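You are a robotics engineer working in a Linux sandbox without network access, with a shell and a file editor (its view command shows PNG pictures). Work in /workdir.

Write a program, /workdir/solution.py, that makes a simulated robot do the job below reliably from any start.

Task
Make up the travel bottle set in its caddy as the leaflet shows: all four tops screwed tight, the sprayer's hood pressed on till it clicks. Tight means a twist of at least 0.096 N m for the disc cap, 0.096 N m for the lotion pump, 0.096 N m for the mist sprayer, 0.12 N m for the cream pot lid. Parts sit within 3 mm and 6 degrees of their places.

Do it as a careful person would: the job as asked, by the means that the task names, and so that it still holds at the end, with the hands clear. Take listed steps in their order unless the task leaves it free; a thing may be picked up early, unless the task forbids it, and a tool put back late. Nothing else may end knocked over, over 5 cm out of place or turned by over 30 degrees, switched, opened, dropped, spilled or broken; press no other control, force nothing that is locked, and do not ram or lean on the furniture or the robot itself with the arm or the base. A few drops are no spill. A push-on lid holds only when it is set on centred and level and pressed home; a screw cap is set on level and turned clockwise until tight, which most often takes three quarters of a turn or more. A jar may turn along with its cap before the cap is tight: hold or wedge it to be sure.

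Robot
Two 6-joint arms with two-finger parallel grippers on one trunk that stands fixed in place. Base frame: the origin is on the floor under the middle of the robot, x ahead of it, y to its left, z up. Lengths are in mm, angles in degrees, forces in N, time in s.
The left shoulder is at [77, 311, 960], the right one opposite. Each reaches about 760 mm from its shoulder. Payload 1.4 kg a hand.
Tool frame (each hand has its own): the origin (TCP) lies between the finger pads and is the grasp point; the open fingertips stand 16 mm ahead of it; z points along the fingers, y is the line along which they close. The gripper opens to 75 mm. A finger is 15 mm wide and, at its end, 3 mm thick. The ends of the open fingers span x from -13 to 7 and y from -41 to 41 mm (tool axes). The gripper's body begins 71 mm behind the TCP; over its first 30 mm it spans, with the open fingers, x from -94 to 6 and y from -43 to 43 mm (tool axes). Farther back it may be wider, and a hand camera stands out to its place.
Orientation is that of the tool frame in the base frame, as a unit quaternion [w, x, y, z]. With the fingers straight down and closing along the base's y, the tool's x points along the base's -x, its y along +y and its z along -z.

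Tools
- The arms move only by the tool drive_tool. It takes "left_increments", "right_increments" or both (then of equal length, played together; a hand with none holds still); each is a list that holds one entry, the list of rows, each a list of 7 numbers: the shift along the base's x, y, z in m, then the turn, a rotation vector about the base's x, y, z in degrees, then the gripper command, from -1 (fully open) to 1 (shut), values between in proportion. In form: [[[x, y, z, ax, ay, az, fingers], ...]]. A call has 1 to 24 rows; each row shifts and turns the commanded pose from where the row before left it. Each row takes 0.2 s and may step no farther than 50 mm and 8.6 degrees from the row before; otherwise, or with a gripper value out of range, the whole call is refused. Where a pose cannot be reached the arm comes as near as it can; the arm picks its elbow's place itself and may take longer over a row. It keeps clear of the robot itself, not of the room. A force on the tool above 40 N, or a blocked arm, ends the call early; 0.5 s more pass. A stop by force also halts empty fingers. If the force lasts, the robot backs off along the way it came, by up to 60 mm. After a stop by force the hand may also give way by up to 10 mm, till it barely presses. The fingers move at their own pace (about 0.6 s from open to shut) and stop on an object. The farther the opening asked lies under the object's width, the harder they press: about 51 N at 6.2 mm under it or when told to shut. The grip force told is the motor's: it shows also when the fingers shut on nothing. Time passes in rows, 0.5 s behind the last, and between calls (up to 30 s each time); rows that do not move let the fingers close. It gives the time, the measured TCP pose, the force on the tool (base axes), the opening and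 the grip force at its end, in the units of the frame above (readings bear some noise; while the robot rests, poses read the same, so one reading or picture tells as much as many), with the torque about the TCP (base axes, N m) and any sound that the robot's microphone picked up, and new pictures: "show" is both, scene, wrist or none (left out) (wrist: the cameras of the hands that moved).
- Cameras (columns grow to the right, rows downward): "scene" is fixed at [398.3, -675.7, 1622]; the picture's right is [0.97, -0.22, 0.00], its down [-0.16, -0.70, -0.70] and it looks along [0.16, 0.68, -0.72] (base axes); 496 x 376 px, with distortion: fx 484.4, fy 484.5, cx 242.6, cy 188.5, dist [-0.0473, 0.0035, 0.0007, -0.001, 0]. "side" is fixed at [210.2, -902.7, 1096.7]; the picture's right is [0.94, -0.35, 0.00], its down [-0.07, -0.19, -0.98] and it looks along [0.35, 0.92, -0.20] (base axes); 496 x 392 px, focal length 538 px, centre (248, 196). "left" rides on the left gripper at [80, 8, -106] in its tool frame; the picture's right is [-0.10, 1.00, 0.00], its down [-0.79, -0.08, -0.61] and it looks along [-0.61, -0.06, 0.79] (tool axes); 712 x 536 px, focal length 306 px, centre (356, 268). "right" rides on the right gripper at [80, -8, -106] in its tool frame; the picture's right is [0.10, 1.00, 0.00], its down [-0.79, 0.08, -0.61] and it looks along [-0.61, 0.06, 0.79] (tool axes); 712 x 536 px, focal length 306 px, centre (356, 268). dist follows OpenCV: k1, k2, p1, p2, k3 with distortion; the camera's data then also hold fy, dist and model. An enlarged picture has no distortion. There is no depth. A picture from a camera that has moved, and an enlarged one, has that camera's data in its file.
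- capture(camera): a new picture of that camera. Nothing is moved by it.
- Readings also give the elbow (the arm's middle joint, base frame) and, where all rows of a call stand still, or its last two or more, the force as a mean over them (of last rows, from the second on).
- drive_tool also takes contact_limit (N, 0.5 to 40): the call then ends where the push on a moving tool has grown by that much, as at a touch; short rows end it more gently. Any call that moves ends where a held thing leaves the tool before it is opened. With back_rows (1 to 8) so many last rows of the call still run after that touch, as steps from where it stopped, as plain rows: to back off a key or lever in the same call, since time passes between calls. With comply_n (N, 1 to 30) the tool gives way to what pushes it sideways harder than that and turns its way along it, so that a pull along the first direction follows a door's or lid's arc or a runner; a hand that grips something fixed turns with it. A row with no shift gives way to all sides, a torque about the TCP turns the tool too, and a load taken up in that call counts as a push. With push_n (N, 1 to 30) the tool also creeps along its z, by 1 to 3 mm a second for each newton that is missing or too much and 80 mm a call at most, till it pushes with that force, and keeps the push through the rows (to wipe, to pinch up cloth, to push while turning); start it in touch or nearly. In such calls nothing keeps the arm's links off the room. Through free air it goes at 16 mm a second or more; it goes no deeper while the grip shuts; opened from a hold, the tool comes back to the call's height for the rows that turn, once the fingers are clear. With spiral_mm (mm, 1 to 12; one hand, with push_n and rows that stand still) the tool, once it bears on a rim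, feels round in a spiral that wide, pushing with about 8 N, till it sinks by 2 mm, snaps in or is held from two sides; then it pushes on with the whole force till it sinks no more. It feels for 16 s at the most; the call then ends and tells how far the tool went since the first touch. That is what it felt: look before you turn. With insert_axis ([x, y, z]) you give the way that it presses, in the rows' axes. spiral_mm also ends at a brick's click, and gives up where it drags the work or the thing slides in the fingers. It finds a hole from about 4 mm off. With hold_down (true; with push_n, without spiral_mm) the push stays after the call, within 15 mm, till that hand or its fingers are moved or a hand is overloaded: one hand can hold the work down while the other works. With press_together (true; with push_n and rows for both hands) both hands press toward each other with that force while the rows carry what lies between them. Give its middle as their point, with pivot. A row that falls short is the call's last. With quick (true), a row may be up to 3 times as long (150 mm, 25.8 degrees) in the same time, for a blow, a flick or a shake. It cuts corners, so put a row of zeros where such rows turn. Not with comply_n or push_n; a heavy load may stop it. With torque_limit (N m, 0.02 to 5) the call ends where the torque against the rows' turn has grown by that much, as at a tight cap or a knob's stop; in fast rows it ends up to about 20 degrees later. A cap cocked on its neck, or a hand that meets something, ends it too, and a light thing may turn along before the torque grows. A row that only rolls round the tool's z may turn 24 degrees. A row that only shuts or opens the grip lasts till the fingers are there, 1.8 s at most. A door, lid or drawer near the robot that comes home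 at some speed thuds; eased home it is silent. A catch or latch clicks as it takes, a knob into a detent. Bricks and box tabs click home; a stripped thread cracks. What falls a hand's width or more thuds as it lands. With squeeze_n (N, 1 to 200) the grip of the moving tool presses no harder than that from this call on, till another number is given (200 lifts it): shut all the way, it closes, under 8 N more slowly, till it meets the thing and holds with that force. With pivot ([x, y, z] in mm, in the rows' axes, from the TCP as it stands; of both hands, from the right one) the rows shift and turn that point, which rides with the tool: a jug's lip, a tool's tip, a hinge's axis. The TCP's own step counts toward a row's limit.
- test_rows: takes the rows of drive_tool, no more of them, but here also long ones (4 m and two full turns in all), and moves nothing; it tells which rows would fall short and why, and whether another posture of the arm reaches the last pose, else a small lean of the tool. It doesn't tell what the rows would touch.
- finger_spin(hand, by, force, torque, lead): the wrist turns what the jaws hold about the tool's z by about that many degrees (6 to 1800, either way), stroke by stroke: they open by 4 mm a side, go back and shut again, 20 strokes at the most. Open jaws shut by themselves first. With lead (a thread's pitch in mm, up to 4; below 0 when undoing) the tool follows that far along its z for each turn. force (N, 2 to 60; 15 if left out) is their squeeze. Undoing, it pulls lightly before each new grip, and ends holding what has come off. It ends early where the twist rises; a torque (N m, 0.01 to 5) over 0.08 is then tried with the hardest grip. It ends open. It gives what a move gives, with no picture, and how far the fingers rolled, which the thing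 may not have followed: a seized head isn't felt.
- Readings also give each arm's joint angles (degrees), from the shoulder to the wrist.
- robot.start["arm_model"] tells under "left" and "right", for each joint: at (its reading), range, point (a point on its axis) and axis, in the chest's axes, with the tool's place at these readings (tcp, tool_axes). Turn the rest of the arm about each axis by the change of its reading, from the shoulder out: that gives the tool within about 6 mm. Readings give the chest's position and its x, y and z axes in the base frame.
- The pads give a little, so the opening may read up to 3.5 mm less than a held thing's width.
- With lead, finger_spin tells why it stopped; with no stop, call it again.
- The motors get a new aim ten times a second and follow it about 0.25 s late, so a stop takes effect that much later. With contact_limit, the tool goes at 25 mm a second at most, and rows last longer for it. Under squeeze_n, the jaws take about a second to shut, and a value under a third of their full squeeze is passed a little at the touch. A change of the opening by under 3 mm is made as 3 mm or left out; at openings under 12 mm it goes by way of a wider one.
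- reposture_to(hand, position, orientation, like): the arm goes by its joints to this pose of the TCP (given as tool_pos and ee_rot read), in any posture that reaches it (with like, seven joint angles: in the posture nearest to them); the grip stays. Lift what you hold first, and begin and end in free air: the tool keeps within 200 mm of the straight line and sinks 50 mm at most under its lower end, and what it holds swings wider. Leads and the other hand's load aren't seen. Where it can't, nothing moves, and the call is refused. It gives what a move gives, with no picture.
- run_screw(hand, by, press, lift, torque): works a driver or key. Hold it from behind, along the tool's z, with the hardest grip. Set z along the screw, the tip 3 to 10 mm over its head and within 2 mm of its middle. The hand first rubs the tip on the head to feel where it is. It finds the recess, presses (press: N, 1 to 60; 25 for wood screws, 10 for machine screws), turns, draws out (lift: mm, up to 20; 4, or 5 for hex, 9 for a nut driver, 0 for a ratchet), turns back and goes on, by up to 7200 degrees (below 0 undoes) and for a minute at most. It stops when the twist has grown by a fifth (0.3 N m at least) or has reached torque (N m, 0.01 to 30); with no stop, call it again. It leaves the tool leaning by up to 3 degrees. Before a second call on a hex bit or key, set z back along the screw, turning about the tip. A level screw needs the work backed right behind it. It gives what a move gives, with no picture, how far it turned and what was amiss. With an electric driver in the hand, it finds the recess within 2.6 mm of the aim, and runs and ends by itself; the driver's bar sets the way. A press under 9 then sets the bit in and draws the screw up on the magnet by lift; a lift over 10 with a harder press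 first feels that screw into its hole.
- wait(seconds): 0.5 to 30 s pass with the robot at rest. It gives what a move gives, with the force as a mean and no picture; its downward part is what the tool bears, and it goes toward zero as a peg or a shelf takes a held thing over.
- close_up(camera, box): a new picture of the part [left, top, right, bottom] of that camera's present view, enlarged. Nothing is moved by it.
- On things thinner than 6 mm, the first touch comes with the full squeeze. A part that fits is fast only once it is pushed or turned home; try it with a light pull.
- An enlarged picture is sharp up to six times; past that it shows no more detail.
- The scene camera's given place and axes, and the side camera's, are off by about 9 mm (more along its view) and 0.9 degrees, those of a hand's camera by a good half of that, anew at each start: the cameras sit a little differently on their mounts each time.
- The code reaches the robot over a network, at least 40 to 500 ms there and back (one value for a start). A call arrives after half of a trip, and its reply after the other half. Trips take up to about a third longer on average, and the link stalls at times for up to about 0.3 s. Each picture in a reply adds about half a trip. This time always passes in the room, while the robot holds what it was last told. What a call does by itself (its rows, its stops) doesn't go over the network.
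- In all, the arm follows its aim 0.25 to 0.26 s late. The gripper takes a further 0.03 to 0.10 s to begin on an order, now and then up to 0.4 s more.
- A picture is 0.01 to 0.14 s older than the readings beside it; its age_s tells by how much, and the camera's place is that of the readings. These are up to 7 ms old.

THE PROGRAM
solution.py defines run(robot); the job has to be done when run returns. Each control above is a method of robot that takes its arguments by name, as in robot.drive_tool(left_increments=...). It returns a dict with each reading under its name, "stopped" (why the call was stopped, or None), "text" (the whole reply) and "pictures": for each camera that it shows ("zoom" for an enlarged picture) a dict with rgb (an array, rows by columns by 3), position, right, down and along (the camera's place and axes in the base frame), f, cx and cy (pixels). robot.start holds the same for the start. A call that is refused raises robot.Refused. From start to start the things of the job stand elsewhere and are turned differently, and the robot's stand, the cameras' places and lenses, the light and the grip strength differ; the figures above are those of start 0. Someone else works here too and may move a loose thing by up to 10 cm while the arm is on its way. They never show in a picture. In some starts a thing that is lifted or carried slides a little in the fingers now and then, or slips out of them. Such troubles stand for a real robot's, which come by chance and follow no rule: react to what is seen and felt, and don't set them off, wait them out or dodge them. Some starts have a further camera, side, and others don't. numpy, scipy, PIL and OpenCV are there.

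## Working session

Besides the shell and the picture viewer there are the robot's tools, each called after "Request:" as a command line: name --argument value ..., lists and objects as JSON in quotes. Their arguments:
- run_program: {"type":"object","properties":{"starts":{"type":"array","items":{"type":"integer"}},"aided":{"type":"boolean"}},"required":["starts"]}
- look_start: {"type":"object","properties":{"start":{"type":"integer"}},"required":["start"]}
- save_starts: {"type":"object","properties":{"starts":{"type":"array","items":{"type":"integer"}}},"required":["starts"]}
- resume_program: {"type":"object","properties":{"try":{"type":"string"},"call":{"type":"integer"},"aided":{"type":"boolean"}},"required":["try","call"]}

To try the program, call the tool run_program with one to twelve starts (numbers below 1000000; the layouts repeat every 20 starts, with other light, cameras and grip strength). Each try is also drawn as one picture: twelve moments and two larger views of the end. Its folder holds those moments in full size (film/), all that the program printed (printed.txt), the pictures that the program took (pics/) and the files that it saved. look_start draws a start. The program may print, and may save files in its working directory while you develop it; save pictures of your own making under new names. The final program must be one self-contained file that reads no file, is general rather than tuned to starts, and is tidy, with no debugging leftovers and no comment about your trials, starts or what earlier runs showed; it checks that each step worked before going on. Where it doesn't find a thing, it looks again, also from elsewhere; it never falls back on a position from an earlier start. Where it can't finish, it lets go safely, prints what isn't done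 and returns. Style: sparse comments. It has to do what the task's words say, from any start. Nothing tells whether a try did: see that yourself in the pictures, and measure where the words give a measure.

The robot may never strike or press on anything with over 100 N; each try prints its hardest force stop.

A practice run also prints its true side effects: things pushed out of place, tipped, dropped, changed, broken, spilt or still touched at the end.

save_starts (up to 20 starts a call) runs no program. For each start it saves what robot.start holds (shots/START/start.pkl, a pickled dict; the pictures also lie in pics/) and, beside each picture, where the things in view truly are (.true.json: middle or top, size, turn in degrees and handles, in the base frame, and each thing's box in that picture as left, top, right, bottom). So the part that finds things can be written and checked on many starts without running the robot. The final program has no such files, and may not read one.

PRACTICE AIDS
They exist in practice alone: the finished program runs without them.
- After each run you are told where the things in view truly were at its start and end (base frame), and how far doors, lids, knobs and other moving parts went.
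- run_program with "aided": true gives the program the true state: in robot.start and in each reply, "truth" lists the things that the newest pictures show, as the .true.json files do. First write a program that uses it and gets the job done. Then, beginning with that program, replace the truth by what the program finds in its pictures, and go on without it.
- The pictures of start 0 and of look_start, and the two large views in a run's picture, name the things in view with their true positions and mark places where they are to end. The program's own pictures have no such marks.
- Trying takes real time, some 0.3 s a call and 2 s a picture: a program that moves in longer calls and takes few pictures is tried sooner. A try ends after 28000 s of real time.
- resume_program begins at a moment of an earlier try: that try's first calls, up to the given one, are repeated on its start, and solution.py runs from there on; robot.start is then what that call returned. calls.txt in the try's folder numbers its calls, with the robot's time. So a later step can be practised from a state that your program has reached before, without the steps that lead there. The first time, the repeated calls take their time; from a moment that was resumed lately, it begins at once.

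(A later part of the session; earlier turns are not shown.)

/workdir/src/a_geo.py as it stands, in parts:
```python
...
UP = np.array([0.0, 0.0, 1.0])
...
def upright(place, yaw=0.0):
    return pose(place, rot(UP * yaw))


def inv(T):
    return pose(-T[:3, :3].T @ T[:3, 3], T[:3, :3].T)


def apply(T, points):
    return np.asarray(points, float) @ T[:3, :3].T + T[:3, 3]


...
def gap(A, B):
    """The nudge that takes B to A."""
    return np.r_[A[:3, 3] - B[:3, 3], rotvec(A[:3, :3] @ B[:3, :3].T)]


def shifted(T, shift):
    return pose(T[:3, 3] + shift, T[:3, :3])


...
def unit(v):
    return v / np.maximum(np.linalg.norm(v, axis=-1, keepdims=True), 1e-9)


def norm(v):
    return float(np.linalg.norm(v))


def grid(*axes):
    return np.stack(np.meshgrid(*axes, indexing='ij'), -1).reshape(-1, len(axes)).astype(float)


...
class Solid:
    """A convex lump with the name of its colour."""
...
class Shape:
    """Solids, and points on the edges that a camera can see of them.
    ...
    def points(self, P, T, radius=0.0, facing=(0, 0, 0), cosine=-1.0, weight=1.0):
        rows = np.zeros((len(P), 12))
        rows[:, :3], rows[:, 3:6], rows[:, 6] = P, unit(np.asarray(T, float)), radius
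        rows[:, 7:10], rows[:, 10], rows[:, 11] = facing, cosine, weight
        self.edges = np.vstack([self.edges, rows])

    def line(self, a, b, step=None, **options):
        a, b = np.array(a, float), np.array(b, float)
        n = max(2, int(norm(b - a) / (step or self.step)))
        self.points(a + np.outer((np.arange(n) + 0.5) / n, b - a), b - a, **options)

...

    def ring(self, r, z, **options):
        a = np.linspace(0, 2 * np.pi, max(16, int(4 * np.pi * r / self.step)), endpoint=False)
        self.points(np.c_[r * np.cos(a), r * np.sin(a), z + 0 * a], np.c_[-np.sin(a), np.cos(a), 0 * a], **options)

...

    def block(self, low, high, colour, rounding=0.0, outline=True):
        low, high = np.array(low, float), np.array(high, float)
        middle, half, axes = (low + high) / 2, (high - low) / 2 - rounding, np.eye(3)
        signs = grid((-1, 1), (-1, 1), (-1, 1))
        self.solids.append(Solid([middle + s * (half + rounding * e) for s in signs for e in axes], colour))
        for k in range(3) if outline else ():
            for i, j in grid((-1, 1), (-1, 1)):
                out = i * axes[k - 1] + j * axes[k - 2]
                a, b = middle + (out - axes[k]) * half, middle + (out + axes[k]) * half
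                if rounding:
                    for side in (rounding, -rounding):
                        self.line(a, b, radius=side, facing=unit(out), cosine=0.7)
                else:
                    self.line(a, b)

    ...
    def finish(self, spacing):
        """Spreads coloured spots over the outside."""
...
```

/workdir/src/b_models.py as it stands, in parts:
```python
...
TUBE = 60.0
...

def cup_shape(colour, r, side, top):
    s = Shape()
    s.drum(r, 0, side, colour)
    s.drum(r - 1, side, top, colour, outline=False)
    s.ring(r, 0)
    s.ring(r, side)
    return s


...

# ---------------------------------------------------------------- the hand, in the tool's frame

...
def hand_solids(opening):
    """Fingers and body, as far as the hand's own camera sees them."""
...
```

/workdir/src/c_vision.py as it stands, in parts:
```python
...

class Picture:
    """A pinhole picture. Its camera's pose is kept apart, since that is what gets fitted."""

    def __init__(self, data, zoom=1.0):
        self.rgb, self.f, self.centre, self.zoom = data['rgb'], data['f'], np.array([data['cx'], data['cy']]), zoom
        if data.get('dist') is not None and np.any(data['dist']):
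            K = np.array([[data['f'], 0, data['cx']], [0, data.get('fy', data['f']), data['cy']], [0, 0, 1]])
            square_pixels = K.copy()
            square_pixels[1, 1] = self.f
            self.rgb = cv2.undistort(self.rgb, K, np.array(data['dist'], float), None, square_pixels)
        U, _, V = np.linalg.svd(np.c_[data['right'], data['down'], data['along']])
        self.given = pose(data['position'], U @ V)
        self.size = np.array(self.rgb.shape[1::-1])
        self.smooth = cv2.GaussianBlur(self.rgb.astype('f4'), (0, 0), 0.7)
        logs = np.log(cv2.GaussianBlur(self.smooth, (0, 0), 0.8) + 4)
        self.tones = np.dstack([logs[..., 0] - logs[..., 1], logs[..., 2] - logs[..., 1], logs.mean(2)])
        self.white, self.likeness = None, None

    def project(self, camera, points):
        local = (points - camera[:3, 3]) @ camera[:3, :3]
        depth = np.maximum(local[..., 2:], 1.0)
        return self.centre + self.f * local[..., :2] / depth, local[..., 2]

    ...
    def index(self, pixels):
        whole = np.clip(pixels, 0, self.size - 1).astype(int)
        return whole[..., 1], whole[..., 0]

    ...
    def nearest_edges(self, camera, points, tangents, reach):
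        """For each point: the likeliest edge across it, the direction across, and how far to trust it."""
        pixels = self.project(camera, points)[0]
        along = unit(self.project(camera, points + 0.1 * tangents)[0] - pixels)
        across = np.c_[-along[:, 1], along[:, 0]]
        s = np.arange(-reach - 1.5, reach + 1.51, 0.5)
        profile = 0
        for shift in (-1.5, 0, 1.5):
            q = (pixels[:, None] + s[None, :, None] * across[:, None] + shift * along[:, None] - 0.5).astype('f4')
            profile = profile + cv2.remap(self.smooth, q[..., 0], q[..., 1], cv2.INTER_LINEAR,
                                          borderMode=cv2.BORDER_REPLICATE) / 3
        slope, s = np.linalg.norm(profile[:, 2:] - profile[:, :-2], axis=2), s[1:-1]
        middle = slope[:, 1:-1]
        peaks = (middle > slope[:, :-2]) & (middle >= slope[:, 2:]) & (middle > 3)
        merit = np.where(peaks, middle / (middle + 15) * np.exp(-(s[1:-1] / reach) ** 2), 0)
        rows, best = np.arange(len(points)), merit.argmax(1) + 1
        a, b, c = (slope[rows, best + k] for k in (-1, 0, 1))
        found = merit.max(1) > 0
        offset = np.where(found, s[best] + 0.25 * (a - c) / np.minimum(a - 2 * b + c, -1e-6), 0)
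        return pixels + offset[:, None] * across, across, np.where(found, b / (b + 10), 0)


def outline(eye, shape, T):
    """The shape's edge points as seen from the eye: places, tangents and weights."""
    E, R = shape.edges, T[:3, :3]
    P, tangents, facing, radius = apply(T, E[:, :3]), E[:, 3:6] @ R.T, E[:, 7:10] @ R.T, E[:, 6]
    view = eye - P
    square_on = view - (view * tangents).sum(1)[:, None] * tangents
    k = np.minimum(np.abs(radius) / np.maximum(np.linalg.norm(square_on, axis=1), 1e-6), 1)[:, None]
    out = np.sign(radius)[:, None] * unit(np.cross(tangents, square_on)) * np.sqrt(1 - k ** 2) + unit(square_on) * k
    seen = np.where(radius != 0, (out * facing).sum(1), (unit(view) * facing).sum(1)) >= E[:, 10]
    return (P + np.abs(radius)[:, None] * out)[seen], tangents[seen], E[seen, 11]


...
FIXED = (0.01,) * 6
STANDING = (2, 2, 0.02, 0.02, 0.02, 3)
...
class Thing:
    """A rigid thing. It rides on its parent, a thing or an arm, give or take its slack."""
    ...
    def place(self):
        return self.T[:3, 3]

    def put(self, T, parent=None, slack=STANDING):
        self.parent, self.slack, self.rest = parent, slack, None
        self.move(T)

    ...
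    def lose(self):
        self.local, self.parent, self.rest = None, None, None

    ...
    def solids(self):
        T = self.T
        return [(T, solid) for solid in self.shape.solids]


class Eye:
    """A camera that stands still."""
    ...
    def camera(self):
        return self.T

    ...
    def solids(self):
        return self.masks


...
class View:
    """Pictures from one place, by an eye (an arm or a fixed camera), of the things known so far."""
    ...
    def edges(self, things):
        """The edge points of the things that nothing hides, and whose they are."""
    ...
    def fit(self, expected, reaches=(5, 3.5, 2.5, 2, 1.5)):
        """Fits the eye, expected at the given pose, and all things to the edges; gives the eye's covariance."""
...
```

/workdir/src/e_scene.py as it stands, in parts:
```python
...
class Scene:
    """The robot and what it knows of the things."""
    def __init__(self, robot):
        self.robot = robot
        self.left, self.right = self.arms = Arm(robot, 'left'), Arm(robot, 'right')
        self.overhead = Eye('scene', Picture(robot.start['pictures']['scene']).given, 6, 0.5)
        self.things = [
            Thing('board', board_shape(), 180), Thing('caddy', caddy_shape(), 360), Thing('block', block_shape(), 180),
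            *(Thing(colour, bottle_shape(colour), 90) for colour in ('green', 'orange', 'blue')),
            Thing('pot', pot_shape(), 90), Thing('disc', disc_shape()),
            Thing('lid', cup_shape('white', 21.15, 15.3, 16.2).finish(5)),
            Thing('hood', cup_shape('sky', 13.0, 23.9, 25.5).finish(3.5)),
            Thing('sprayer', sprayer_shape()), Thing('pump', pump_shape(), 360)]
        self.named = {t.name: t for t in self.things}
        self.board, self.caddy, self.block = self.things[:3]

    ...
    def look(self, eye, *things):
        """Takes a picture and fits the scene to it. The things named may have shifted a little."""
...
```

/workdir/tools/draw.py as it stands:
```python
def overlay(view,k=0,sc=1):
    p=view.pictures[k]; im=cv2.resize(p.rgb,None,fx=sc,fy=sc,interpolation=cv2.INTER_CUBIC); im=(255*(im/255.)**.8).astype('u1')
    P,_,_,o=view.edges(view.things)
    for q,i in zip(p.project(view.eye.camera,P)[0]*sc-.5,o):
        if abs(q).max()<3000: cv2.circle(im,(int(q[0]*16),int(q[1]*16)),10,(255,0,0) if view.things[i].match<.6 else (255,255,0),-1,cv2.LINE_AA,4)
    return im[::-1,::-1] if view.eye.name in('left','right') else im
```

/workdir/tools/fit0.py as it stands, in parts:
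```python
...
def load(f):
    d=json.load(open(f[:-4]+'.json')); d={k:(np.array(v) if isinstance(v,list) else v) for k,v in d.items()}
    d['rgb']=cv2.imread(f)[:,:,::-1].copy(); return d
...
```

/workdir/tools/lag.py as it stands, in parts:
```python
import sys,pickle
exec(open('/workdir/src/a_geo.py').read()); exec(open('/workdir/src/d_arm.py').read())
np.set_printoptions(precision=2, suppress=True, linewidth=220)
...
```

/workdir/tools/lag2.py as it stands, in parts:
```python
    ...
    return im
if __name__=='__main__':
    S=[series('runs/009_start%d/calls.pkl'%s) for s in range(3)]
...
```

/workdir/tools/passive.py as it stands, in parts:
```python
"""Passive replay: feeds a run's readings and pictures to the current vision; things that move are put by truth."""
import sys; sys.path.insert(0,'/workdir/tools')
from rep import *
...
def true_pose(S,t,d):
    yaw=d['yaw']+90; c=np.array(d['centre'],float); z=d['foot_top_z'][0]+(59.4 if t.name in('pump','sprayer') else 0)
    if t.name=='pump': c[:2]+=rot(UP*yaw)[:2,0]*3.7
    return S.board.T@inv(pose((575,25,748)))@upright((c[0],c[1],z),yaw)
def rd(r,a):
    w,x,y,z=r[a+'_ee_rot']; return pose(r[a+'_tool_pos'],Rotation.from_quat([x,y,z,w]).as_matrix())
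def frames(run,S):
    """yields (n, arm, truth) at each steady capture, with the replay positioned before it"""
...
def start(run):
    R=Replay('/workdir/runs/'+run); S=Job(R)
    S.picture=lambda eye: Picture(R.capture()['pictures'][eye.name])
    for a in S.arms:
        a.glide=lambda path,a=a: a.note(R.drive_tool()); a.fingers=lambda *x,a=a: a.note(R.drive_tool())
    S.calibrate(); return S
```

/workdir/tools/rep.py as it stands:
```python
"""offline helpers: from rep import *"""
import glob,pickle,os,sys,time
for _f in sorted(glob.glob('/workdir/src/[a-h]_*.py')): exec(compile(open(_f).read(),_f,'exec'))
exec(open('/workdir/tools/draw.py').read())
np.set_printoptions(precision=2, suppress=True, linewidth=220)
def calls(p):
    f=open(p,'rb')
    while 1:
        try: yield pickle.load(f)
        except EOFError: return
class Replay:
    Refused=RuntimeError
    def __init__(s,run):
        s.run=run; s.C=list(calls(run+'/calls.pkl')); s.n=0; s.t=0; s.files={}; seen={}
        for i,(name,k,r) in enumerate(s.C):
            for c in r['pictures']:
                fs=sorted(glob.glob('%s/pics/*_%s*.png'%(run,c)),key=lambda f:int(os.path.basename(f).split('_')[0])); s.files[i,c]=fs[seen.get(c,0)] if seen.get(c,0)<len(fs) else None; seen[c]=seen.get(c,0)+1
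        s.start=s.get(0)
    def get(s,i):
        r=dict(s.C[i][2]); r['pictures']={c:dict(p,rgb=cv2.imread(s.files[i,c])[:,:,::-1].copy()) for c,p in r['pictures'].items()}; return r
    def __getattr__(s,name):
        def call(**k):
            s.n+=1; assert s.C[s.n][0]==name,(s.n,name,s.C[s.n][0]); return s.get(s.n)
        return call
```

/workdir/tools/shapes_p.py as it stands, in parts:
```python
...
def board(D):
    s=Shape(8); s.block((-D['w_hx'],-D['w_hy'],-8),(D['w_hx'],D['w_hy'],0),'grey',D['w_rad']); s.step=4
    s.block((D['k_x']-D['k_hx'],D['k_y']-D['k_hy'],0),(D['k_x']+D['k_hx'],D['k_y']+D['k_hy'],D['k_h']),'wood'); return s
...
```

View /tmp/m.png

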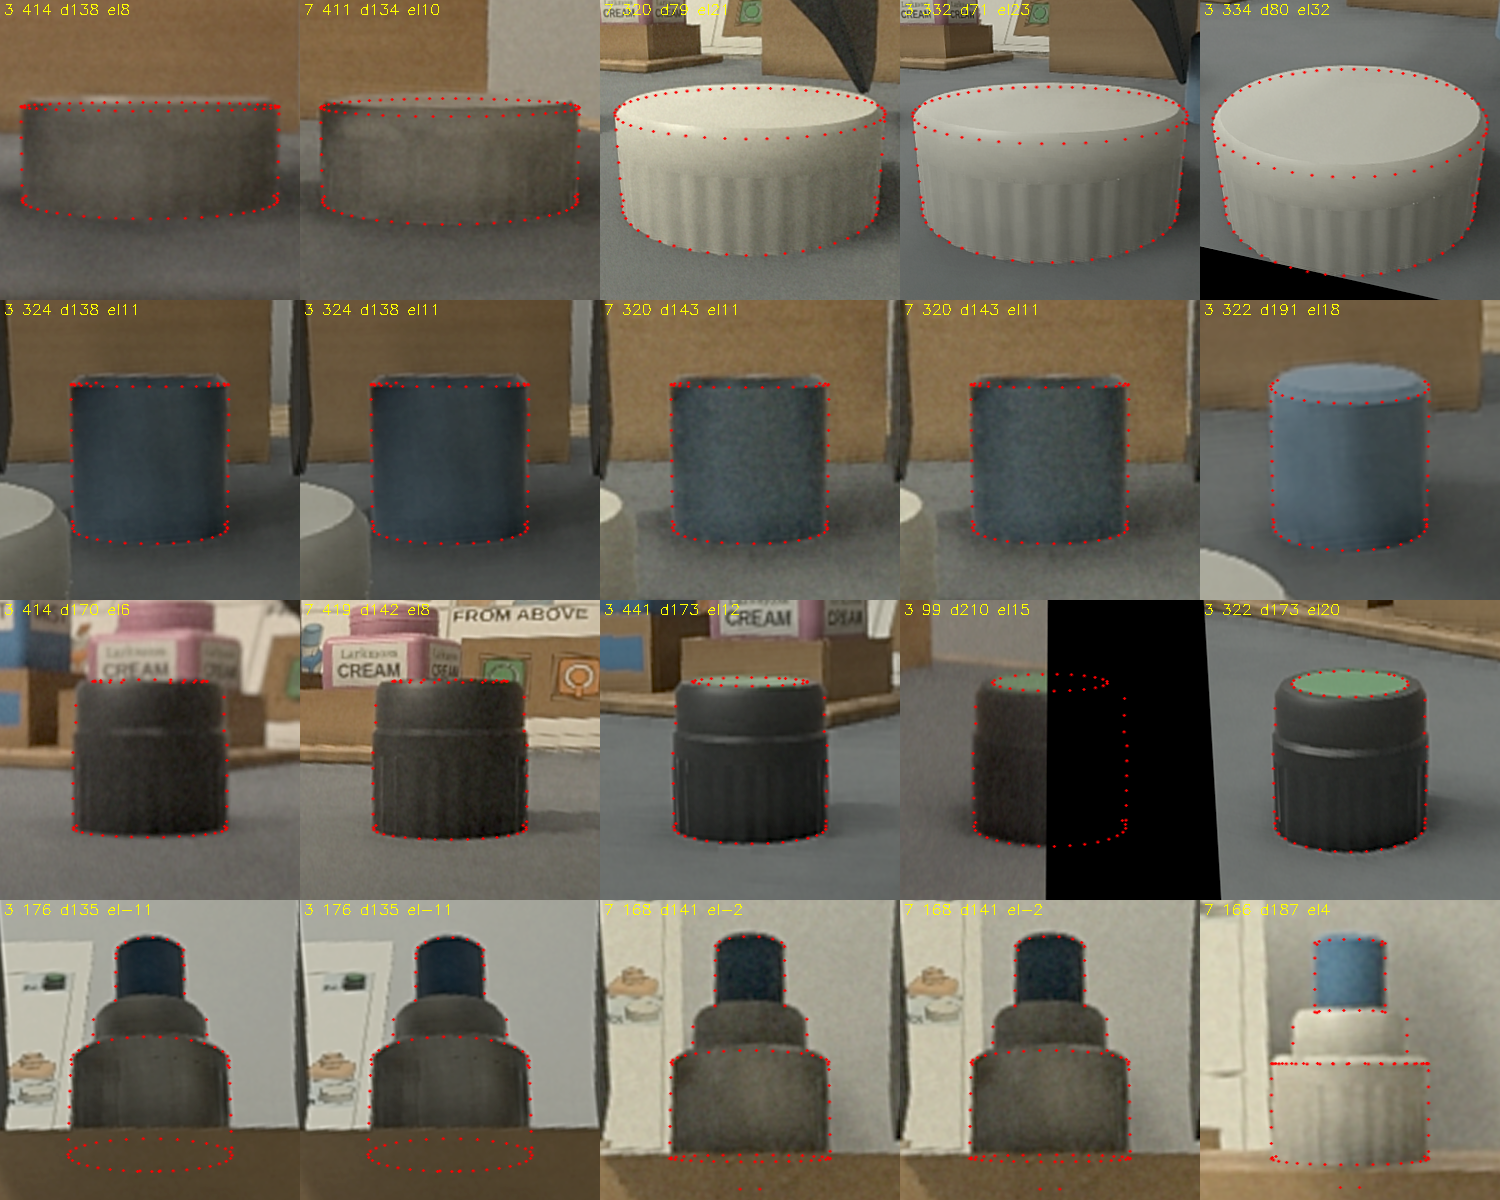

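```bash
cd /workdir && cp -r src /tmp/src_old && python - <<'E'
import re
p='src/a_geo.py'; s=open(p).read()
old=s[s.index("    def ring(self"):s.index("    def block(self")]
new='''    def circle(self, r, z):
        a = np.linspace(0, 2 * np.pi, max(16, int(4 * np.pi * r / self.step)), endpoint=False)
        out = np.c_[np.cos(a), np.sin(a), 0 * a]
        return r * out + z * UP, np.cross(UP, out), out

    def ring(self, r, z, **options):
        self.points(*self.circle(r, z)[:2], **options)

    def drum(self, r, z0, z1, colour, rounding=0.0, outline=True):
        """An upright cylinder; its upper rim may be rounded."""
        a = np.linspace(0, 2 * np.pi, 16, endpoint=False)
        levels = (r, z0), (r, z1 - rounding), (r - rounding, z1)
        self.solids.append(Solid([(q * np.cos(t), q * np.sin(t), z) for t in a for q, z in levels], colour))
        for side in (1, -1) if outline else ():
            self.line((0, 0, z0 + 0.5), (0, 0, z1 - max(rounding, 0.5)), step=self.step / 2, radius=side * r)
            if rounding:
                P, tangents, out = self.circle(r - rounding, z1 - rounding)
                self.points(P, tangents, side * rounding, unit(out + UP), 0.7)

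    def crease(self, r, z):
        """The near edge of a flat top."""
        P, tangents, out = self.circle(r, z)
        self.points(P, tangents, 0, unit(out + 0.3 * UP), 0.3, 0.5)

'''
s=s.replace(old,new); open(p,'w').write(s)
p='src/b_models.py'; s=open(p).read()
old=s[s.index("def cup_shape"):s.index("# ---------------------------------------------------------------- the hand")]
new='''def cup_shape(colour, r, top, rounding):
    s = Shape()
    s.drum(r, 0, top, colour, rounding)
    s.ring(r, 0)
    return s


def lid_shape():
    s = cup_shape('white', 21.15, 16.4, 1.2)
    s.crease(20.1, 16.4)
    return s.finish(5)


def hood_shape():
    return cup_shape('sky', 13.0, 25.5, 2.0).finish(3.5)


def disc_shape():
    s = cup_shape('black', 12.8, 15, 0)
    s.drum(12.3, 15, 24, 'black', 2.5)
    s.drum(9.5, 24, 24.4, 'green', outline=False)
    s.crease(9.5, 24.4)
    return s.finish(3.5)


def collar_shape():
    s = cup_shape('white', 13.05, 16.6, 1.4)
    for side in (1.6, -1.6):
        s.line((0, 0, -TUBE + 2), (0, 0, -1), radius=side)
    return s


def pump_shape():
    s = collar_shape()
    s.drum(3.9, 16.6, 27.8, 'white')
    s.drum(8.47, 27.8, 36.2, 'orange', 1.4)
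    s.ring(8.47, 27.8)
    s.block((-20, -3, 30), (-7, 3, 36), 'orange', 1.2)
    return s.finish(3.0)


def sprayer_shape():
    s = collar_shape()
    s.drum(9.5, 16.6, 24.3, 'white', 2.0)
    s.drum(5.87, 24.3, 36.2, 'blue', 1.2)
    s.ring(5.87, 24.3)
    return s.finish(3.0)


'''
s=s.replace(old,new); open(p,'w').write(s)
p='src/e_scene.py'; s=open(p).read()
s=s.replace("""            Thing('lid', cup_shape('white', 21.15, 15.3, 16.2).finish(5)),
            Thing('hood', cup_shape('sky', 13.0, 23.9, 25.5).finish(3.5)),
""","""            Thing('lid', lid_shape()), Thing('hood', hood_shape()),
""")
open(p,'w').write(s)
E
cat > /tmp/t9.py <<'E'
# close views of tops, fitted from truth: overlays
import sys; sys.path.insert(0,'/workdir/tools')
from passive import *
ims={}
def crop(v,t):
    cam,P,T=v.eye.camera,v.picture,t.T
    mid=apply(T,t.shape.middle); z=unit(mid-cam[:3,3]); x=unit(np.cross(z,UP)); y=np.cross(z,x); D=norm(mid-cam[:3,3]); s=6.0; W=300
    g=grid(np.arange(W),np.arange(W)); pts=mid+((g[:,1:]+.5-W/2)*x+(g[:,:1]+.5-W/2)*y)/s
    q=(P.project(cam,pts)[0]-.5).astype('f4').reshape(W,W,2); im=cv2.remap(P.rgb,q[...,0],q[...,1],cv2.INTER_CUBIC); im=(255*(im/255.)**.7).astype('u1').copy()
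    E=v.edges([t])[0]-cam[:3,3]
    for e in E[::2]: cv2.circle(im,(int(16*((e@x)/(e@z)*D*s+W/2-.5)),int(16*((e@y)/(e@z)*D*s+W/2-.5))),14,(255,0,0),-1,cv2.LINE_AA,4)
    return im
for run in sys.argv[1:]:
    S=start(run); first_={}
    for n,a,tr in frames(run,S):
        for k,d in tr.items():
            t=S.named[k]; first_.setdefault(k,d)
            if d['tilt']>1: t.lose()
            elif d['centre']==first_[k]['centre']: t.put(true_pose(S,t,d),None,(.3,.3,.3,.01,.01,2) if k!='caddy' else STANDING)
            else: t.put(true_pose(S,t,d),None,(1,1,1,.5,.5,2))
        if not S.block.known: S.block.put(S.board.T@upright((85,-172.5,0)))
        v=S.look(a)
        for k in('lid','hood','sprayer','disc','pump'):
            t=S.named[k]
            if t.known and t.support>40 and norm(a.camera[:3,3]-t.place)<175:
                d=norm(a.camera[:3,3]-t.place); el=np.degrees(np.arcsin((a.camera[2,3]-t.place[2])/d)); im=crop(v,t)
                cv2.putText(im,'%s %d d%d el%d m%.2f'%(run[-1],n,d,el,t.match),(3,14),0,.5,(255,255,0)); ims.setdefault(k,[]).append((el,im))
pickle.dump(ims,open('/tmp/ims_%s.pkl'%sys.argv[1],'wb'))
E
cat > /tmp/t10.py <<'E'
import glob,pickle,numpy as np,cv2
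ims={}
for f in glob.glob('/tmp/ims_*.pkl'):
    for k,v in pickle.load(open(f,'rb')).items(): ims.setdefault(k,[]).extend(v)
rows=[]
for k in('hood','disc','sprayer','pump'):
    v=sorted(ims[k],key=lambda e:e[0]); rows.append(np.hstack([v[int(i)][1] for i in np.linspace(0,len(v)-1,5)]))
cv2.imwrite('/tmp/m.png',np.vstack(rows)[:,:,::-1])
E
export OMP_NUM_THREADS=1 OPENBLAS_NUM_THREADS=1; python /tmp/t9.py 016_start7 015_start4 | tail -5 & python /tmp/t9.py 016_start3 016_start5| tail -3; wait; python /tmp/t10.py
```

```text
(no output)
```

View /tmp/m.png

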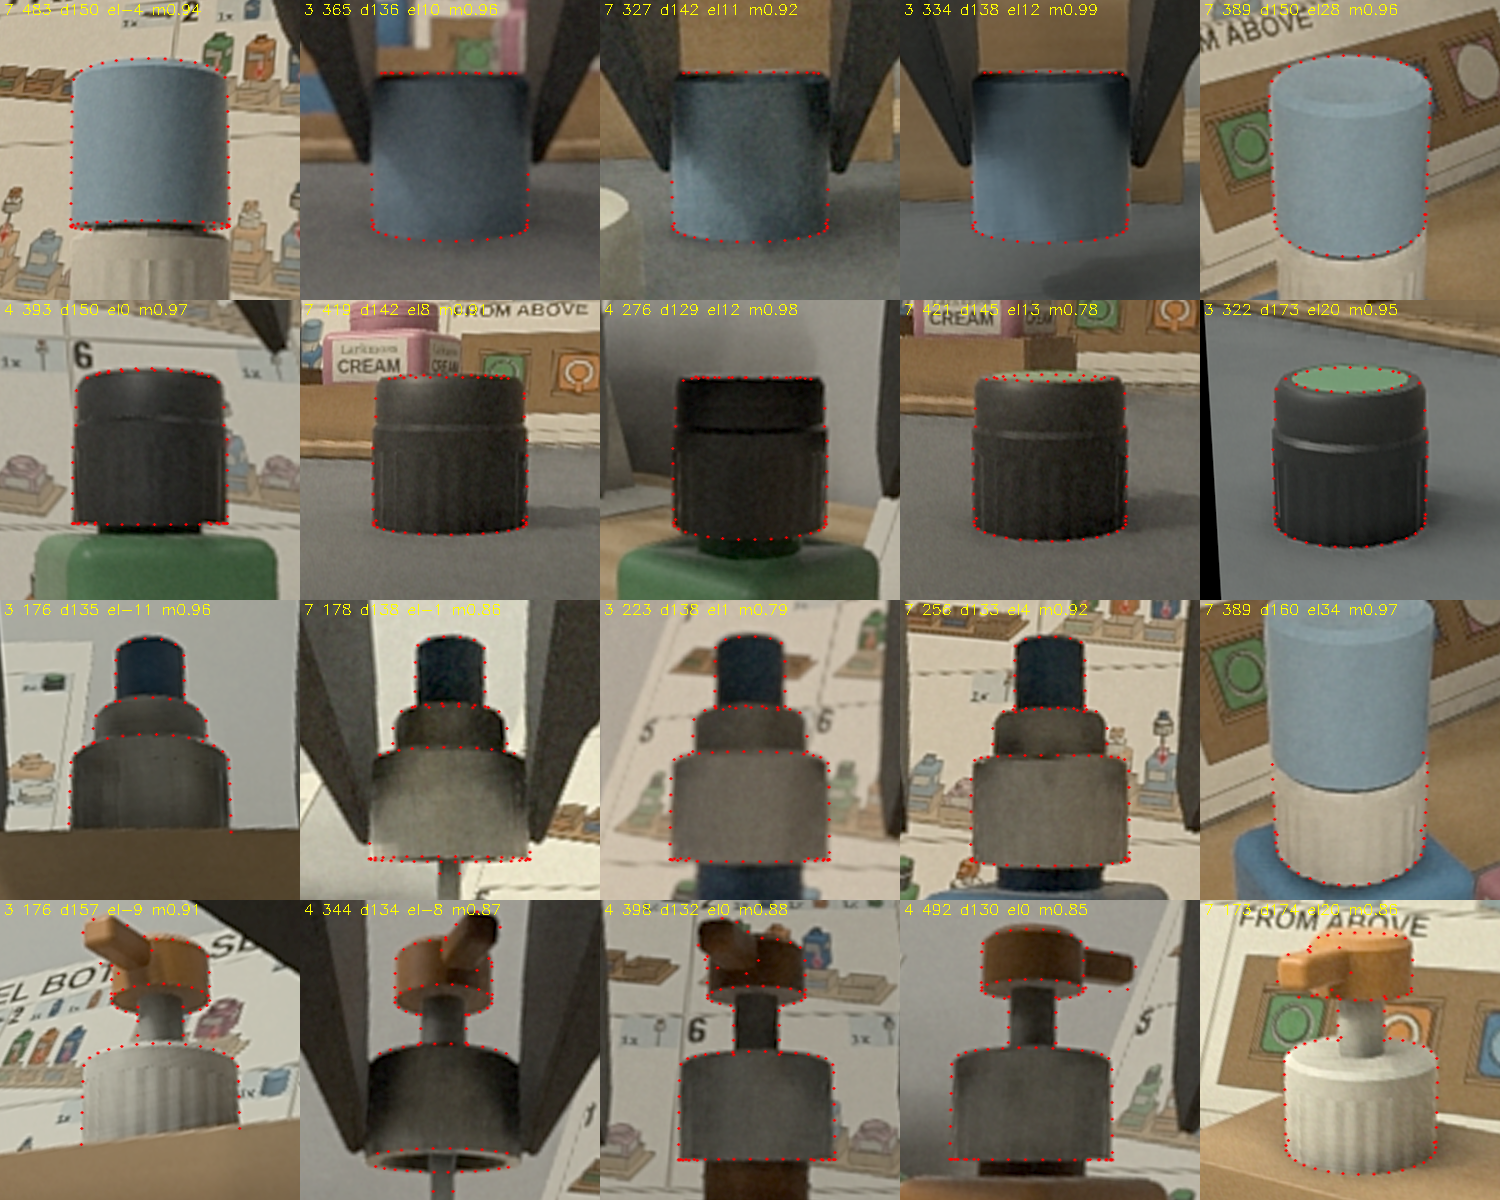

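```bash
cd /workdir && cat > tools/mkframes.py <<'E'
import sys; sys.path.insert(0,'/workdir/tools')
from passive import *
for run in sys.argv[1:]:
    S=start(run); first_={}; out=[]
    for n,a,tr in frames(run,S):
        for k,d in tr.items():
            t=S.named[k]; first_.setdefault(k,d)
            if d['tilt']>1: t.lose()
            elif d['centre']==first_[k]['centre']: t.put(true_pose(S,t,d),None,(.2,.2,.2,.01,.01,2) if k!='caddy' else STANDING)
            else: t.put(true_pose(S,t,d),None,(.5,.5,.5,.5,.5,1))
        if not S.block.known: S.block.put(S.board.T@upright((85,-172.5,0)))
        v=S.look(a)
        out.append(dict(run=run,n=n,arm=a.name,cam=a.camera,T=a.T,opening=a.opening,white=a.white,things={t.name:t.T for t in v.things},match={t.name:(t.match,t.support) for t in v.things},
            exact=[k for k,d in tr.items() if d['centre']==first_[k]['centre']],file=S.robot.files[n,a.name],data={k:x for k,x in S.robot.C[n][2]['pictures'][a.name].items()}))
    pickle.dump(out,open('/workdir/frames/%s.pkl'%run,'wb'))
E
mkdir -p frames; export OMP_NUM_THREADS=1 OPENBLAS_NUM_THREADS=1; python tools/mkframes.py 016_start7 015_start4 016_start0 | tail -5 & python tools/mkframes.py 016_start3 016_start5 016_start1 015_start2| tail -3; wait
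cat > tools/bench.py <<'E'
import sys; sys.path.insert(0,'/workdir/tools')
from passive import *
S=Scene(Replay('/workdir/runs/016_start7'))
F=sum([pickle.load(open(f,'rb')) for f in sorted(glob.glob('/workdir/frames/*.pkl'))],[])
def setup(f,slack=(.3,.3,.02,.02,.02,.5)):
    for t in S.things:
        t.lose()
        if t.name in f['things']: t.put(f['things'][t.name],None,FIXED if t is S.board else slack)
    e=Eye(f['arm'],f['cam'],.6,.12); e.white=f['white']; e.masks=[(f['T'],s) for s in hand_solids(round(f['opening']))]
    return e
def pic(f): return Picture(dict(f['data'],rgb=cv2.imread(f['file'])[:,:,::-1].copy()))
def near(f,k,d=200): return k in f['things'] and f['match'][k][1]>50 and norm(f['things'][k][:3,3]-f['cam'][:3,3])<d and norm(f['things'][k][:2,3]-f['T'][:2,3])<70
def test(tag):
    rng=np.random.default_rng(0)
    for k in('lid','hood','disc','sprayer','pump','pot','blue'):
        fs=[f for f in F if near(f,k)]; fs=fs[::1+len(fs)//14]; o=[]
        for f in fs:
            P=pic(f); back=unit((f['things'][k][:3,3]-f['cam'][:3,3])*(1,1,0)); side=np.cross(UP,back); row=[]
            for d in (2.5*back+side,-2.5*back-side,25*back+12*side):
                e=setup(f); t=S.named[k]; t.put(shifted(t.T,d),None,STANDING); v=View(e,[P],S.things); v.fit(e.T)
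                rel=f['cam']@inv(e.T)@t.T; row+=[(rel[:3,3]-f['things'][k][:3,3])@back,t.match]
            o.append(row)
        o=np.array(o); print(tag,'%8s n%d'%(k,len(o)),'depth mean %.2f sd %.2f max %.1f'%(o[:,[0,2]].mean(),o[:,[0,2]].std(),abs(o[:,[0,2]]).max()),'match',np.percentile(o[:,[1,3]],[0,20,50]),'wrong',np.percentile(o[:,5],[50,80,100]),flush=True)
if __name__=='__main__': test('')
E
time python tools/bench.py
```

```text
      lid n9 depth mean 0.02 sd 0.27 max 0.7 match [0.77 0.83 0.87] wrong [0.31 0.36 0.41]
     hood n12 depth mean 0.52 sd 0.57 max 1.5 match [0.76 0.82 0.93] wrong [0.25 0.45 0.6 ]
     disc n11 depth mean -0.49 sd 0.99 max 2.8 match [0.73 0.88 0.94] wrong [0.26 0.34 0.4 ]
  sprayer n13 depth mean -0.09 sd 0.65 max 1.5 match [0.76 0.83 0.91] wrong [0.36 0.53 0.64]
     pump n12 depth mean -0.19 sd 0.50 max 1.2 match [0.8  0.85 0.88] wrong [0.24 0.33 0.42]
      pot n13 depth mean 0.08 sd 0.25 max 0.7 match [0.79 0.82 0.88] wrong [0.32 0.42 0.63]
     blue n14 depth mean 0.28 sd 0.50 max 1.6 match [0.59 0.81 0.9 ] wrong [0.27 0.34 0.38]
real	0m36.649s
user	0m36.323s
sys	0m0.207s
```

```bash
cd /workdir && cat > /tmp/t11.py <<'E'
import sys; sys.path.insert(0,'/workdir/tools')
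import bench; from bench import *
import rep
src=open('/workdir/src/c_vision.py').read(); cls=src[src.index('class Picture'):src.index('def outline')]
def variant(tag,*subs):
    c=cls
    for a,b in subs: assert a in c,a; c=c.replace(a,b)
    g=dict(vars(rep)); exec(c,g); bench.Picture=g['Picture']; test(tag)
NB=("        slope, s = np.linalg.norm(profile","""        joined = (np.linalg.norm(np.diff(pixels, axis=0), axis=1) < 7) & ((across[1:] * across[:-1]).sum(1) > 0.9)
        flow = np.diff(profile, axis=0) * joined[:, None, None] / 3
        profile[:-1] += flow
        profile[1:] -= flow
        slope, s = np.linalg.norm(profile""")
CH=("        self.white, self.likeness = None, None","        self.smooth = 2 * self.smooth - self.smooth.mean(2, keepdims=True)\n        self.white, self.likeness = None, None")
if sys.argv[1]=='a': variant('nb',NB); variant('nb+2.2',NB,('middle > 3','middle > 2.2'))
else: variant('ch',CH); variant('nb+ch',NB,CH)
E
export OMP_NUM_THREADS=1 OPENBLAS_NUM_THREADS=1; python /tmp/t11.py a > /tmp/a.txt & python /tmp/t11.py b > /tmp/b.txt; wait; cat /tmp/a.txt /tmp/b.txt
```

```text
nb      lid n9 depth mean 0.01 sd 0.26 max 0.6 match [0.79 0.84 0.86] wrong [0.27 0.36 0.42]
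nb     hood n12 depth mean 0.52 sd 0.57 max 1.4 match [0.71 0.84 0.95] wrong [0.25 0.4  0.62]
nb     disc n11 depth mean -0.51 sd 1.01 max 3.0 match [0.74 0.89 0.96] wrong [0.25 0.31 0.35]
nb  sprayer n13 depth mean -0.03 sd 0.63 max 1.5 match [0.75 0.83 0.91] wrong [0.32 0.49 0.64]
nb     pump n12 depth mean -0.19 sd 0.51 max 1.2 match [0.83 0.86 0.88] wrong [0.26 0.35 0.39]
nb      pot n13 depth mean 0.09 sd 0.26 max 0.8 match [0.77 0.8  0.89] wrong [0.32 0.42 0.64]
nb     blue n14 depth mean 0.30 sd 0.52 max 1.6 match [0.55 0.83 0.91] wrong [0.27 0.34 0.4 ]
nb+2.2      lid n9 depth mean 0.02 sd 0.26 max 0.6 match [0.83 0.87 0.9 ] wrong [0.33 0.38 0.42]
nb+2.2     hood n12 depth mean 0.51 sd 0.57 max 1.4 match [0.74 0.85 0.95] wrong [0.29 0.52 0.64]
nb+2.2     disc n11 depth mean -0.50 sd 1.00 max 2.9 match [0.74 0.9  0.96] wrong [0.3  0.36 0.39]
nb+2.2  sprayer n13 depth mean -0.03 sd 0.64 max 1.5 match [0.74 0.84 0.92] wrong [0.37 0.56 0.69]
nb+2.2     pump n12 depth mean -0.19 sd 0.50 max 1.2 match [0.85 0.87 0.89] wrong [0.32 0.39 0.45]
nb+2.2      pot n13 depth mean 0.09 sd 0.26 max 0.8 match [0.78 0.8  0.9 ] wrong [0.36 0.45 0.65]
nb+2.2     blue n14 depth mean 0.30 sd 0.52 max 1.6 match [0.57 0.83 0.9 ] wrong [0.32 0.37 0.49]
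ch      lid n9 depth mean 0.02 sd 0.22 max 0.4 match [0.79 0.85 0.9 ] wrong [0.29 0.34 0.41]
ch     hood n12 depth mean 0.49 sd 0.54 max 1.4 match [0.75 0.88 0.95] wrong [0.26 0.43 0.6 ]
ch     disc n11 depth mean -0.53 sd 0.98 max 2.9 match [0.74 0.88 0.96] wrong [0.26 0.33 0.39]
ch  sprayer n13 depth mean -0.20 sd 0.63 max 1.7 match [0.76 0.83 0.92] wrong [0.37 0.53 0.65]
ch     pump n12 depth mean -0.23 sd 0.45 max 1.2 match [0.81 0.86 0.87] wrong [0.25 0.33 0.4 ]
ch      pot n13 depth mean 0.09 sd 0.24 max 0.7 match [0.79 0.84 0.88] wrong [0.33 0.41 0.63]
ch     blue n14 depth mean 0.32 sd 0.48 max 1.6 match [0.57 0.81 0.91] wrong [0.27 0.33 0.42]
nb+ch      lid n9 depth mean 0.01 sd 0.22 max 0.4 match [0.8  0.86 0.9 ] wrong [0.28 0.34 0.37]
nb+ch     hood n12 depth mean 0.49 sd 0.54 max 1.4 match [0.69 0.87 0.96] wrong [0.24 0.4  0.59]
nb+ch     disc n11 depth mean -0.54 sd 0.99 max 2.9 match [0.73 0.91 0.96] wrong [0.24 0.33 0.38]
nb+ch  sprayer n13 depth mean -0.14 sd 0.64 max 1.7 match [0.73 0.84 0.91] wrong [0.33 0.49 0.65]
nb+ch     pump n12 depth mean -0.27 sd 0.51 max 1.4 match [0.81 0.87 0.88] wrong [0.28 0.35 0.41]
nb+ch      pot n13 depth mean 0.10 sd 0.25 max 0.8 match [0.78 0.83 0.89] wrong [0.33 0.43 0.63]
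nb+ch     blue n14 depth mean 0.37 sd 0.50 max 1.7 match [0.53 0.82 0.91] wrong [0.26 0.33 0.41]
```

```bash
cd /workdir && grep -A40 "^PRESS" runs/016_start7/log.txt | grep -E "press|sink|stopped: s" | cut -c1-260; cat > /tmp/t4.py <<'E'
import sys; sys.path.insert(0,'/workdir/tools')
from passive import *
C=list(calls('/workdir/runs/016_start7/calls.pkl'))
cmd=np.zeros(6)
for k in range(392,405):
    name,kw,r=C[k]
    if name=='drive_tool':
        rows=np.array(kw['left_increments'][0]); cmd+=rows.sum(0)[:6]*(1000,1000,1000,1,1,1); print(k,len(rows),cmd,r['left_tool_pos'],r['left_contact_force'],r['left_ft_torque'],r['left_joint angles'],r['time'])
print(C[402][2]['text'])
# pose change while fingers close
for run in ('016_start0','016_start3','016_start5','016_start7','015_start4'):
    C=list(calls('/workdir/runs/%s/calls.pkl'%run)); o=[]; last=C[0][2]
    for name,kw,r in C[1:]:
        if name=='drive_tool':
            a='left' if 'left_increments' in kw else 'right'
            if 'squeeze_n' in kw: o.append(gap(rd(r,a),rd(last,a))[:3])
            last=r
    print(run,np.percentile(np.abs(o),[50,90,100],axis=0).T.round(1).tolist())
E
python /tmp/t4.py; grep -B3 -A3 "hold pot" runs/016_start0/log.txt | grep -E "hold|pot est" | cut -c1-170
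```

```text
      sink -0.4 aim 0.1 [ 1.45  0.12  0.   -0.12 -0.61 -0.12] 0
      sink -0.4 aim -3.9 [ 1.65 -0.06  0.   -0.06 -0.51 -0.14] 0
      sink -0.7 aim -7.9 [ 2.95 -0.61  0.   -0.29 -0.94 -0.16] 0
      sink -0.8 aim -0.7 [ 2.53 -0.57  0.   -0.23 -0.84 -0.13] 3
   press 4 [ 2.23 -0.94 -1.76 -0.24 -0.58 -0.26] [-4.8  1.9  3.8] None 0.0, 1.0]]
   press 6 [ 1.76 -0.95 -1.27 -0.05 -0.5  -0.18] [ 5.2 -2.4  6.1] None 0.0, 1.0]]
   press 8 [ 1.13 -0.7  -2.06 -0.06 -0.35 -0.14] [ 3.9 -1.9  7.3] None 0.0, 1.0]]
   press 10 [-0.52 -0.19 -4.13 -0.    0.11 -0.12] [-2.4  0.9  7. ] None 0.0, 1.0]]
  #402 drive_tool stopped: stopped in row 1 (left hand): the arm was blocked (hand on something outside); the commanded pose is now the measured one {'stops so far': 1, 'stopped in row 1 (left hand)': 'the arm was blocked (hand on something outside); the comma
   press 12 [ 6.2  -2.68  2.74 -0.87 -2.21 -0.13] [-1.2  0.2 -0.3] stopped in row 1 (left hand): the arm was blocked (hand on something outside); the commanded pose is now the measured one 0]]
392 1 [-0.14  0.47 -0.29  0.01 -0.   -0.07] [650.6, 79.0, 896.2] [1.1, -0.1, 0.5] [0.0, 0.0, 0.0] [20.6, 57.6, 0.0, 46.7, 31.6, 89.7, -2.2] 618.7
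393 1 [ -1.32  -1.22 -10.09   0.38   0.45  -0.16] [651.8, 78.0, 891.8] [-4.7, 1.7, -0.8] [-0.04, -0.06, 0.01] [20.6, 57.5, 0.0, 48.2, 29.7, 89.6, -2.5] 619.7
394 1 [ -2.89  -1.83 -18.5    0.53   1.06   0.01] [651.6, 76.8, 891.8] [-0.4, 0.0, 0.4] [0.0, 0.01, -0.03] [20.7, 57.5, 0.0, 48.2, 29.7, 89.6, -2.4] 620.7
395 1 [ -2.51  -2.98 -22.25   0.47   0.84  -0.06] [653.3, 77.2, 891.5] [-4.6, 1.0, 1.0] [0.04, -0.03, 0.04] [20.6, 57.6, 0.0, 48.3, 29.1, 89.6, -2.4] 621.7
396 1 [-15.64   3.06 -39.64   2.12   5.23   0.04] [652.3, 75.7, 891.4] [5.2, -1.7, 4.2] [0.01, 0.04, -0.04] [20.8, 57.5, 0.0, 48.4, 29.2, 89.6, -2.4] 622.7
397 1 [ -0.7   -3.43 -15.35   0.31   0.21  -0.2 ] [653.2, 74.5, 891.9] [-4.9, 1.5, 1.0] [-0.04, -0.03, -0.01] [20.9, 57.6, 0.0, 48.2, 29.0, 89.7, -2.4] 623.7
398 1 [-20.69   3.26 -47.1    2.65   6.62  -0.1 ] [652.0, 75.3, 890.1] [-4.8, 1.9, 3.8] [-0.02, -0.03, 0.03] [20.8, 57.7, 0.0, 48.1, 29.5, 89.5, -2.4] 624.8
399 1 [-28.52   6.5  -54.62   3.45   8.68  -0.07] [651.4, 75.0, 890.6] [5.2, -2.4, 6.1] [-0.05, 0.02, 0.0] [20.9, 57.7, 0.0, 47.9, 29.8, 89.7, -2.4] 625.8
400 1 [-37.37  11.08 -67.63   4.44  11.3    0.06] [651.1, 76.1, 889.8] [3.9, -1.9, 7.3] [0.01, -0.02, 0.01] [20.8, 57.7, 0.0, 48.1, 29.7, 89.7, -2.4] 626.8
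401 1 [-46.9   16.16 -81.87   5.47  14.09   0.2 ] [649.8, 77.5, 887.7] [-2.4, 0.9, 7.0] [-0.03, -0.1, 0.01] [20.7, 57.8, 0.0, 48.0, 30.2, 89.6, -2.3] 627.9
402 1 [-56.94  21.08 -95.49   6.5   16.88   0.32] [656.8, 75.5, 894.8] [-1.2, 0.2, -0.3] [-0.01, -0.04, 0.02] [20.7, 57.2, 0.0, 49.0, 27.4, 89.6, -2.3] 629.5
403 4 [-57.22  21.89 -94.54   6.37  16.81  -0.04] [654.8, 77.5, 891.4] [-4.9, 1.8, 0.0] [-0.04, 0.01, 0.01] [20.5, 57.1, 0.0, 49.6, 27.6, 89.3, -2.5] 631.1
404 3 [-64.8   23.81 -82.25   7.52  19.56   0.15] [642.3, 82.0, 900.5] [-6.4, 2.2, -0.3] [-0.06, -0.05, 0.0] [20.5, 57.8, 0.0, 43.9, 36.8, 89.3, -2.5] 632.5
time: 629.5
left_tool_pos: [656.8, 75.5, 894.8]
left_ee_rot: [0.389, 0.184, 0.9, -0.066]
left_contact_force: [-1.2, 0.2, -0.3]
left_ft_torque: [-0.01, -0.04, 0.02]
left_opening: 0.0
left_finger_force: 0.1
left_joint angles: [20.7, 57.2, 0.0, 49.0, 27.4, 89.6, -2.3]
left_elbow: [286.0, 214.1, 1103.0]
right_tool_pos: [380.0, -368.1, 967.9]
right_ee_rot: [0.515, -0.024, 0.857, 0.006]
right_contact_force: [0.5, 0.3, -0.1]
right_ft_torque: [0.01, -0.04, -0.03]
right_opening: 47.6
right_finger_force: 0.0
right_joint angles: [-20.5, -26.5, 0.0, 147.4, -0.9, 69.9, -12.1]
right_elbow: [-32.1, -266.1, 1195.9]
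left joints allow a turn about the tool's z of: [110.0, -120.0]
chest position: [-0.1, 0.1, 960.2]
chest axes: [[1.0, 0.0, 0.0], [0.0, 1.0, 0.0], [0.0, 0.0, 1.0]]
stops so far: 1
stopped in row 1 (left hand): the arm was blocked (hand on something outside); the commanded pose is now the measured one
016_start0 [[0.4, 1.5, 1.9], [0.4, 0.9, 1.2], [0.5, 5.3, 6.2]]
016_start3 [[0.4, 1.1, 2.0], [0.4, 1.3, 1.8], [1.0, 2.7, 5.3]]
016_start5 [[0.6, 1.0, 1.4], [0.5, 1.1, 1.2], [1.2, 3.9, 9.3]]
016_start7 [[0.3, 0.9, 2.0], [0.4, 1.2, 1.4], [0.9, 2.9, 5.2]]
015_start4 [[0.5, 1.2, 1.8], [0.5, 1.0, 2.7], [1.1, 2.2, 2.5]]
      pot est-true [-1.7  0.5  1.5] lean 0.6/4 yaw 0/-90.0 [780.0, 834.0]
      hold pot match 0.35 -> 0.88 [ 2.36  0.47  0.64 -0.83 -3.12 -0.72] (np.float64(0.7073315990564754), np.float64(0.5984167846512829))
      pot est-true [-0.4  0.5 -0.2] lean 0.3/2 yaw 0/-91.0 [763.0, 815.0]
```

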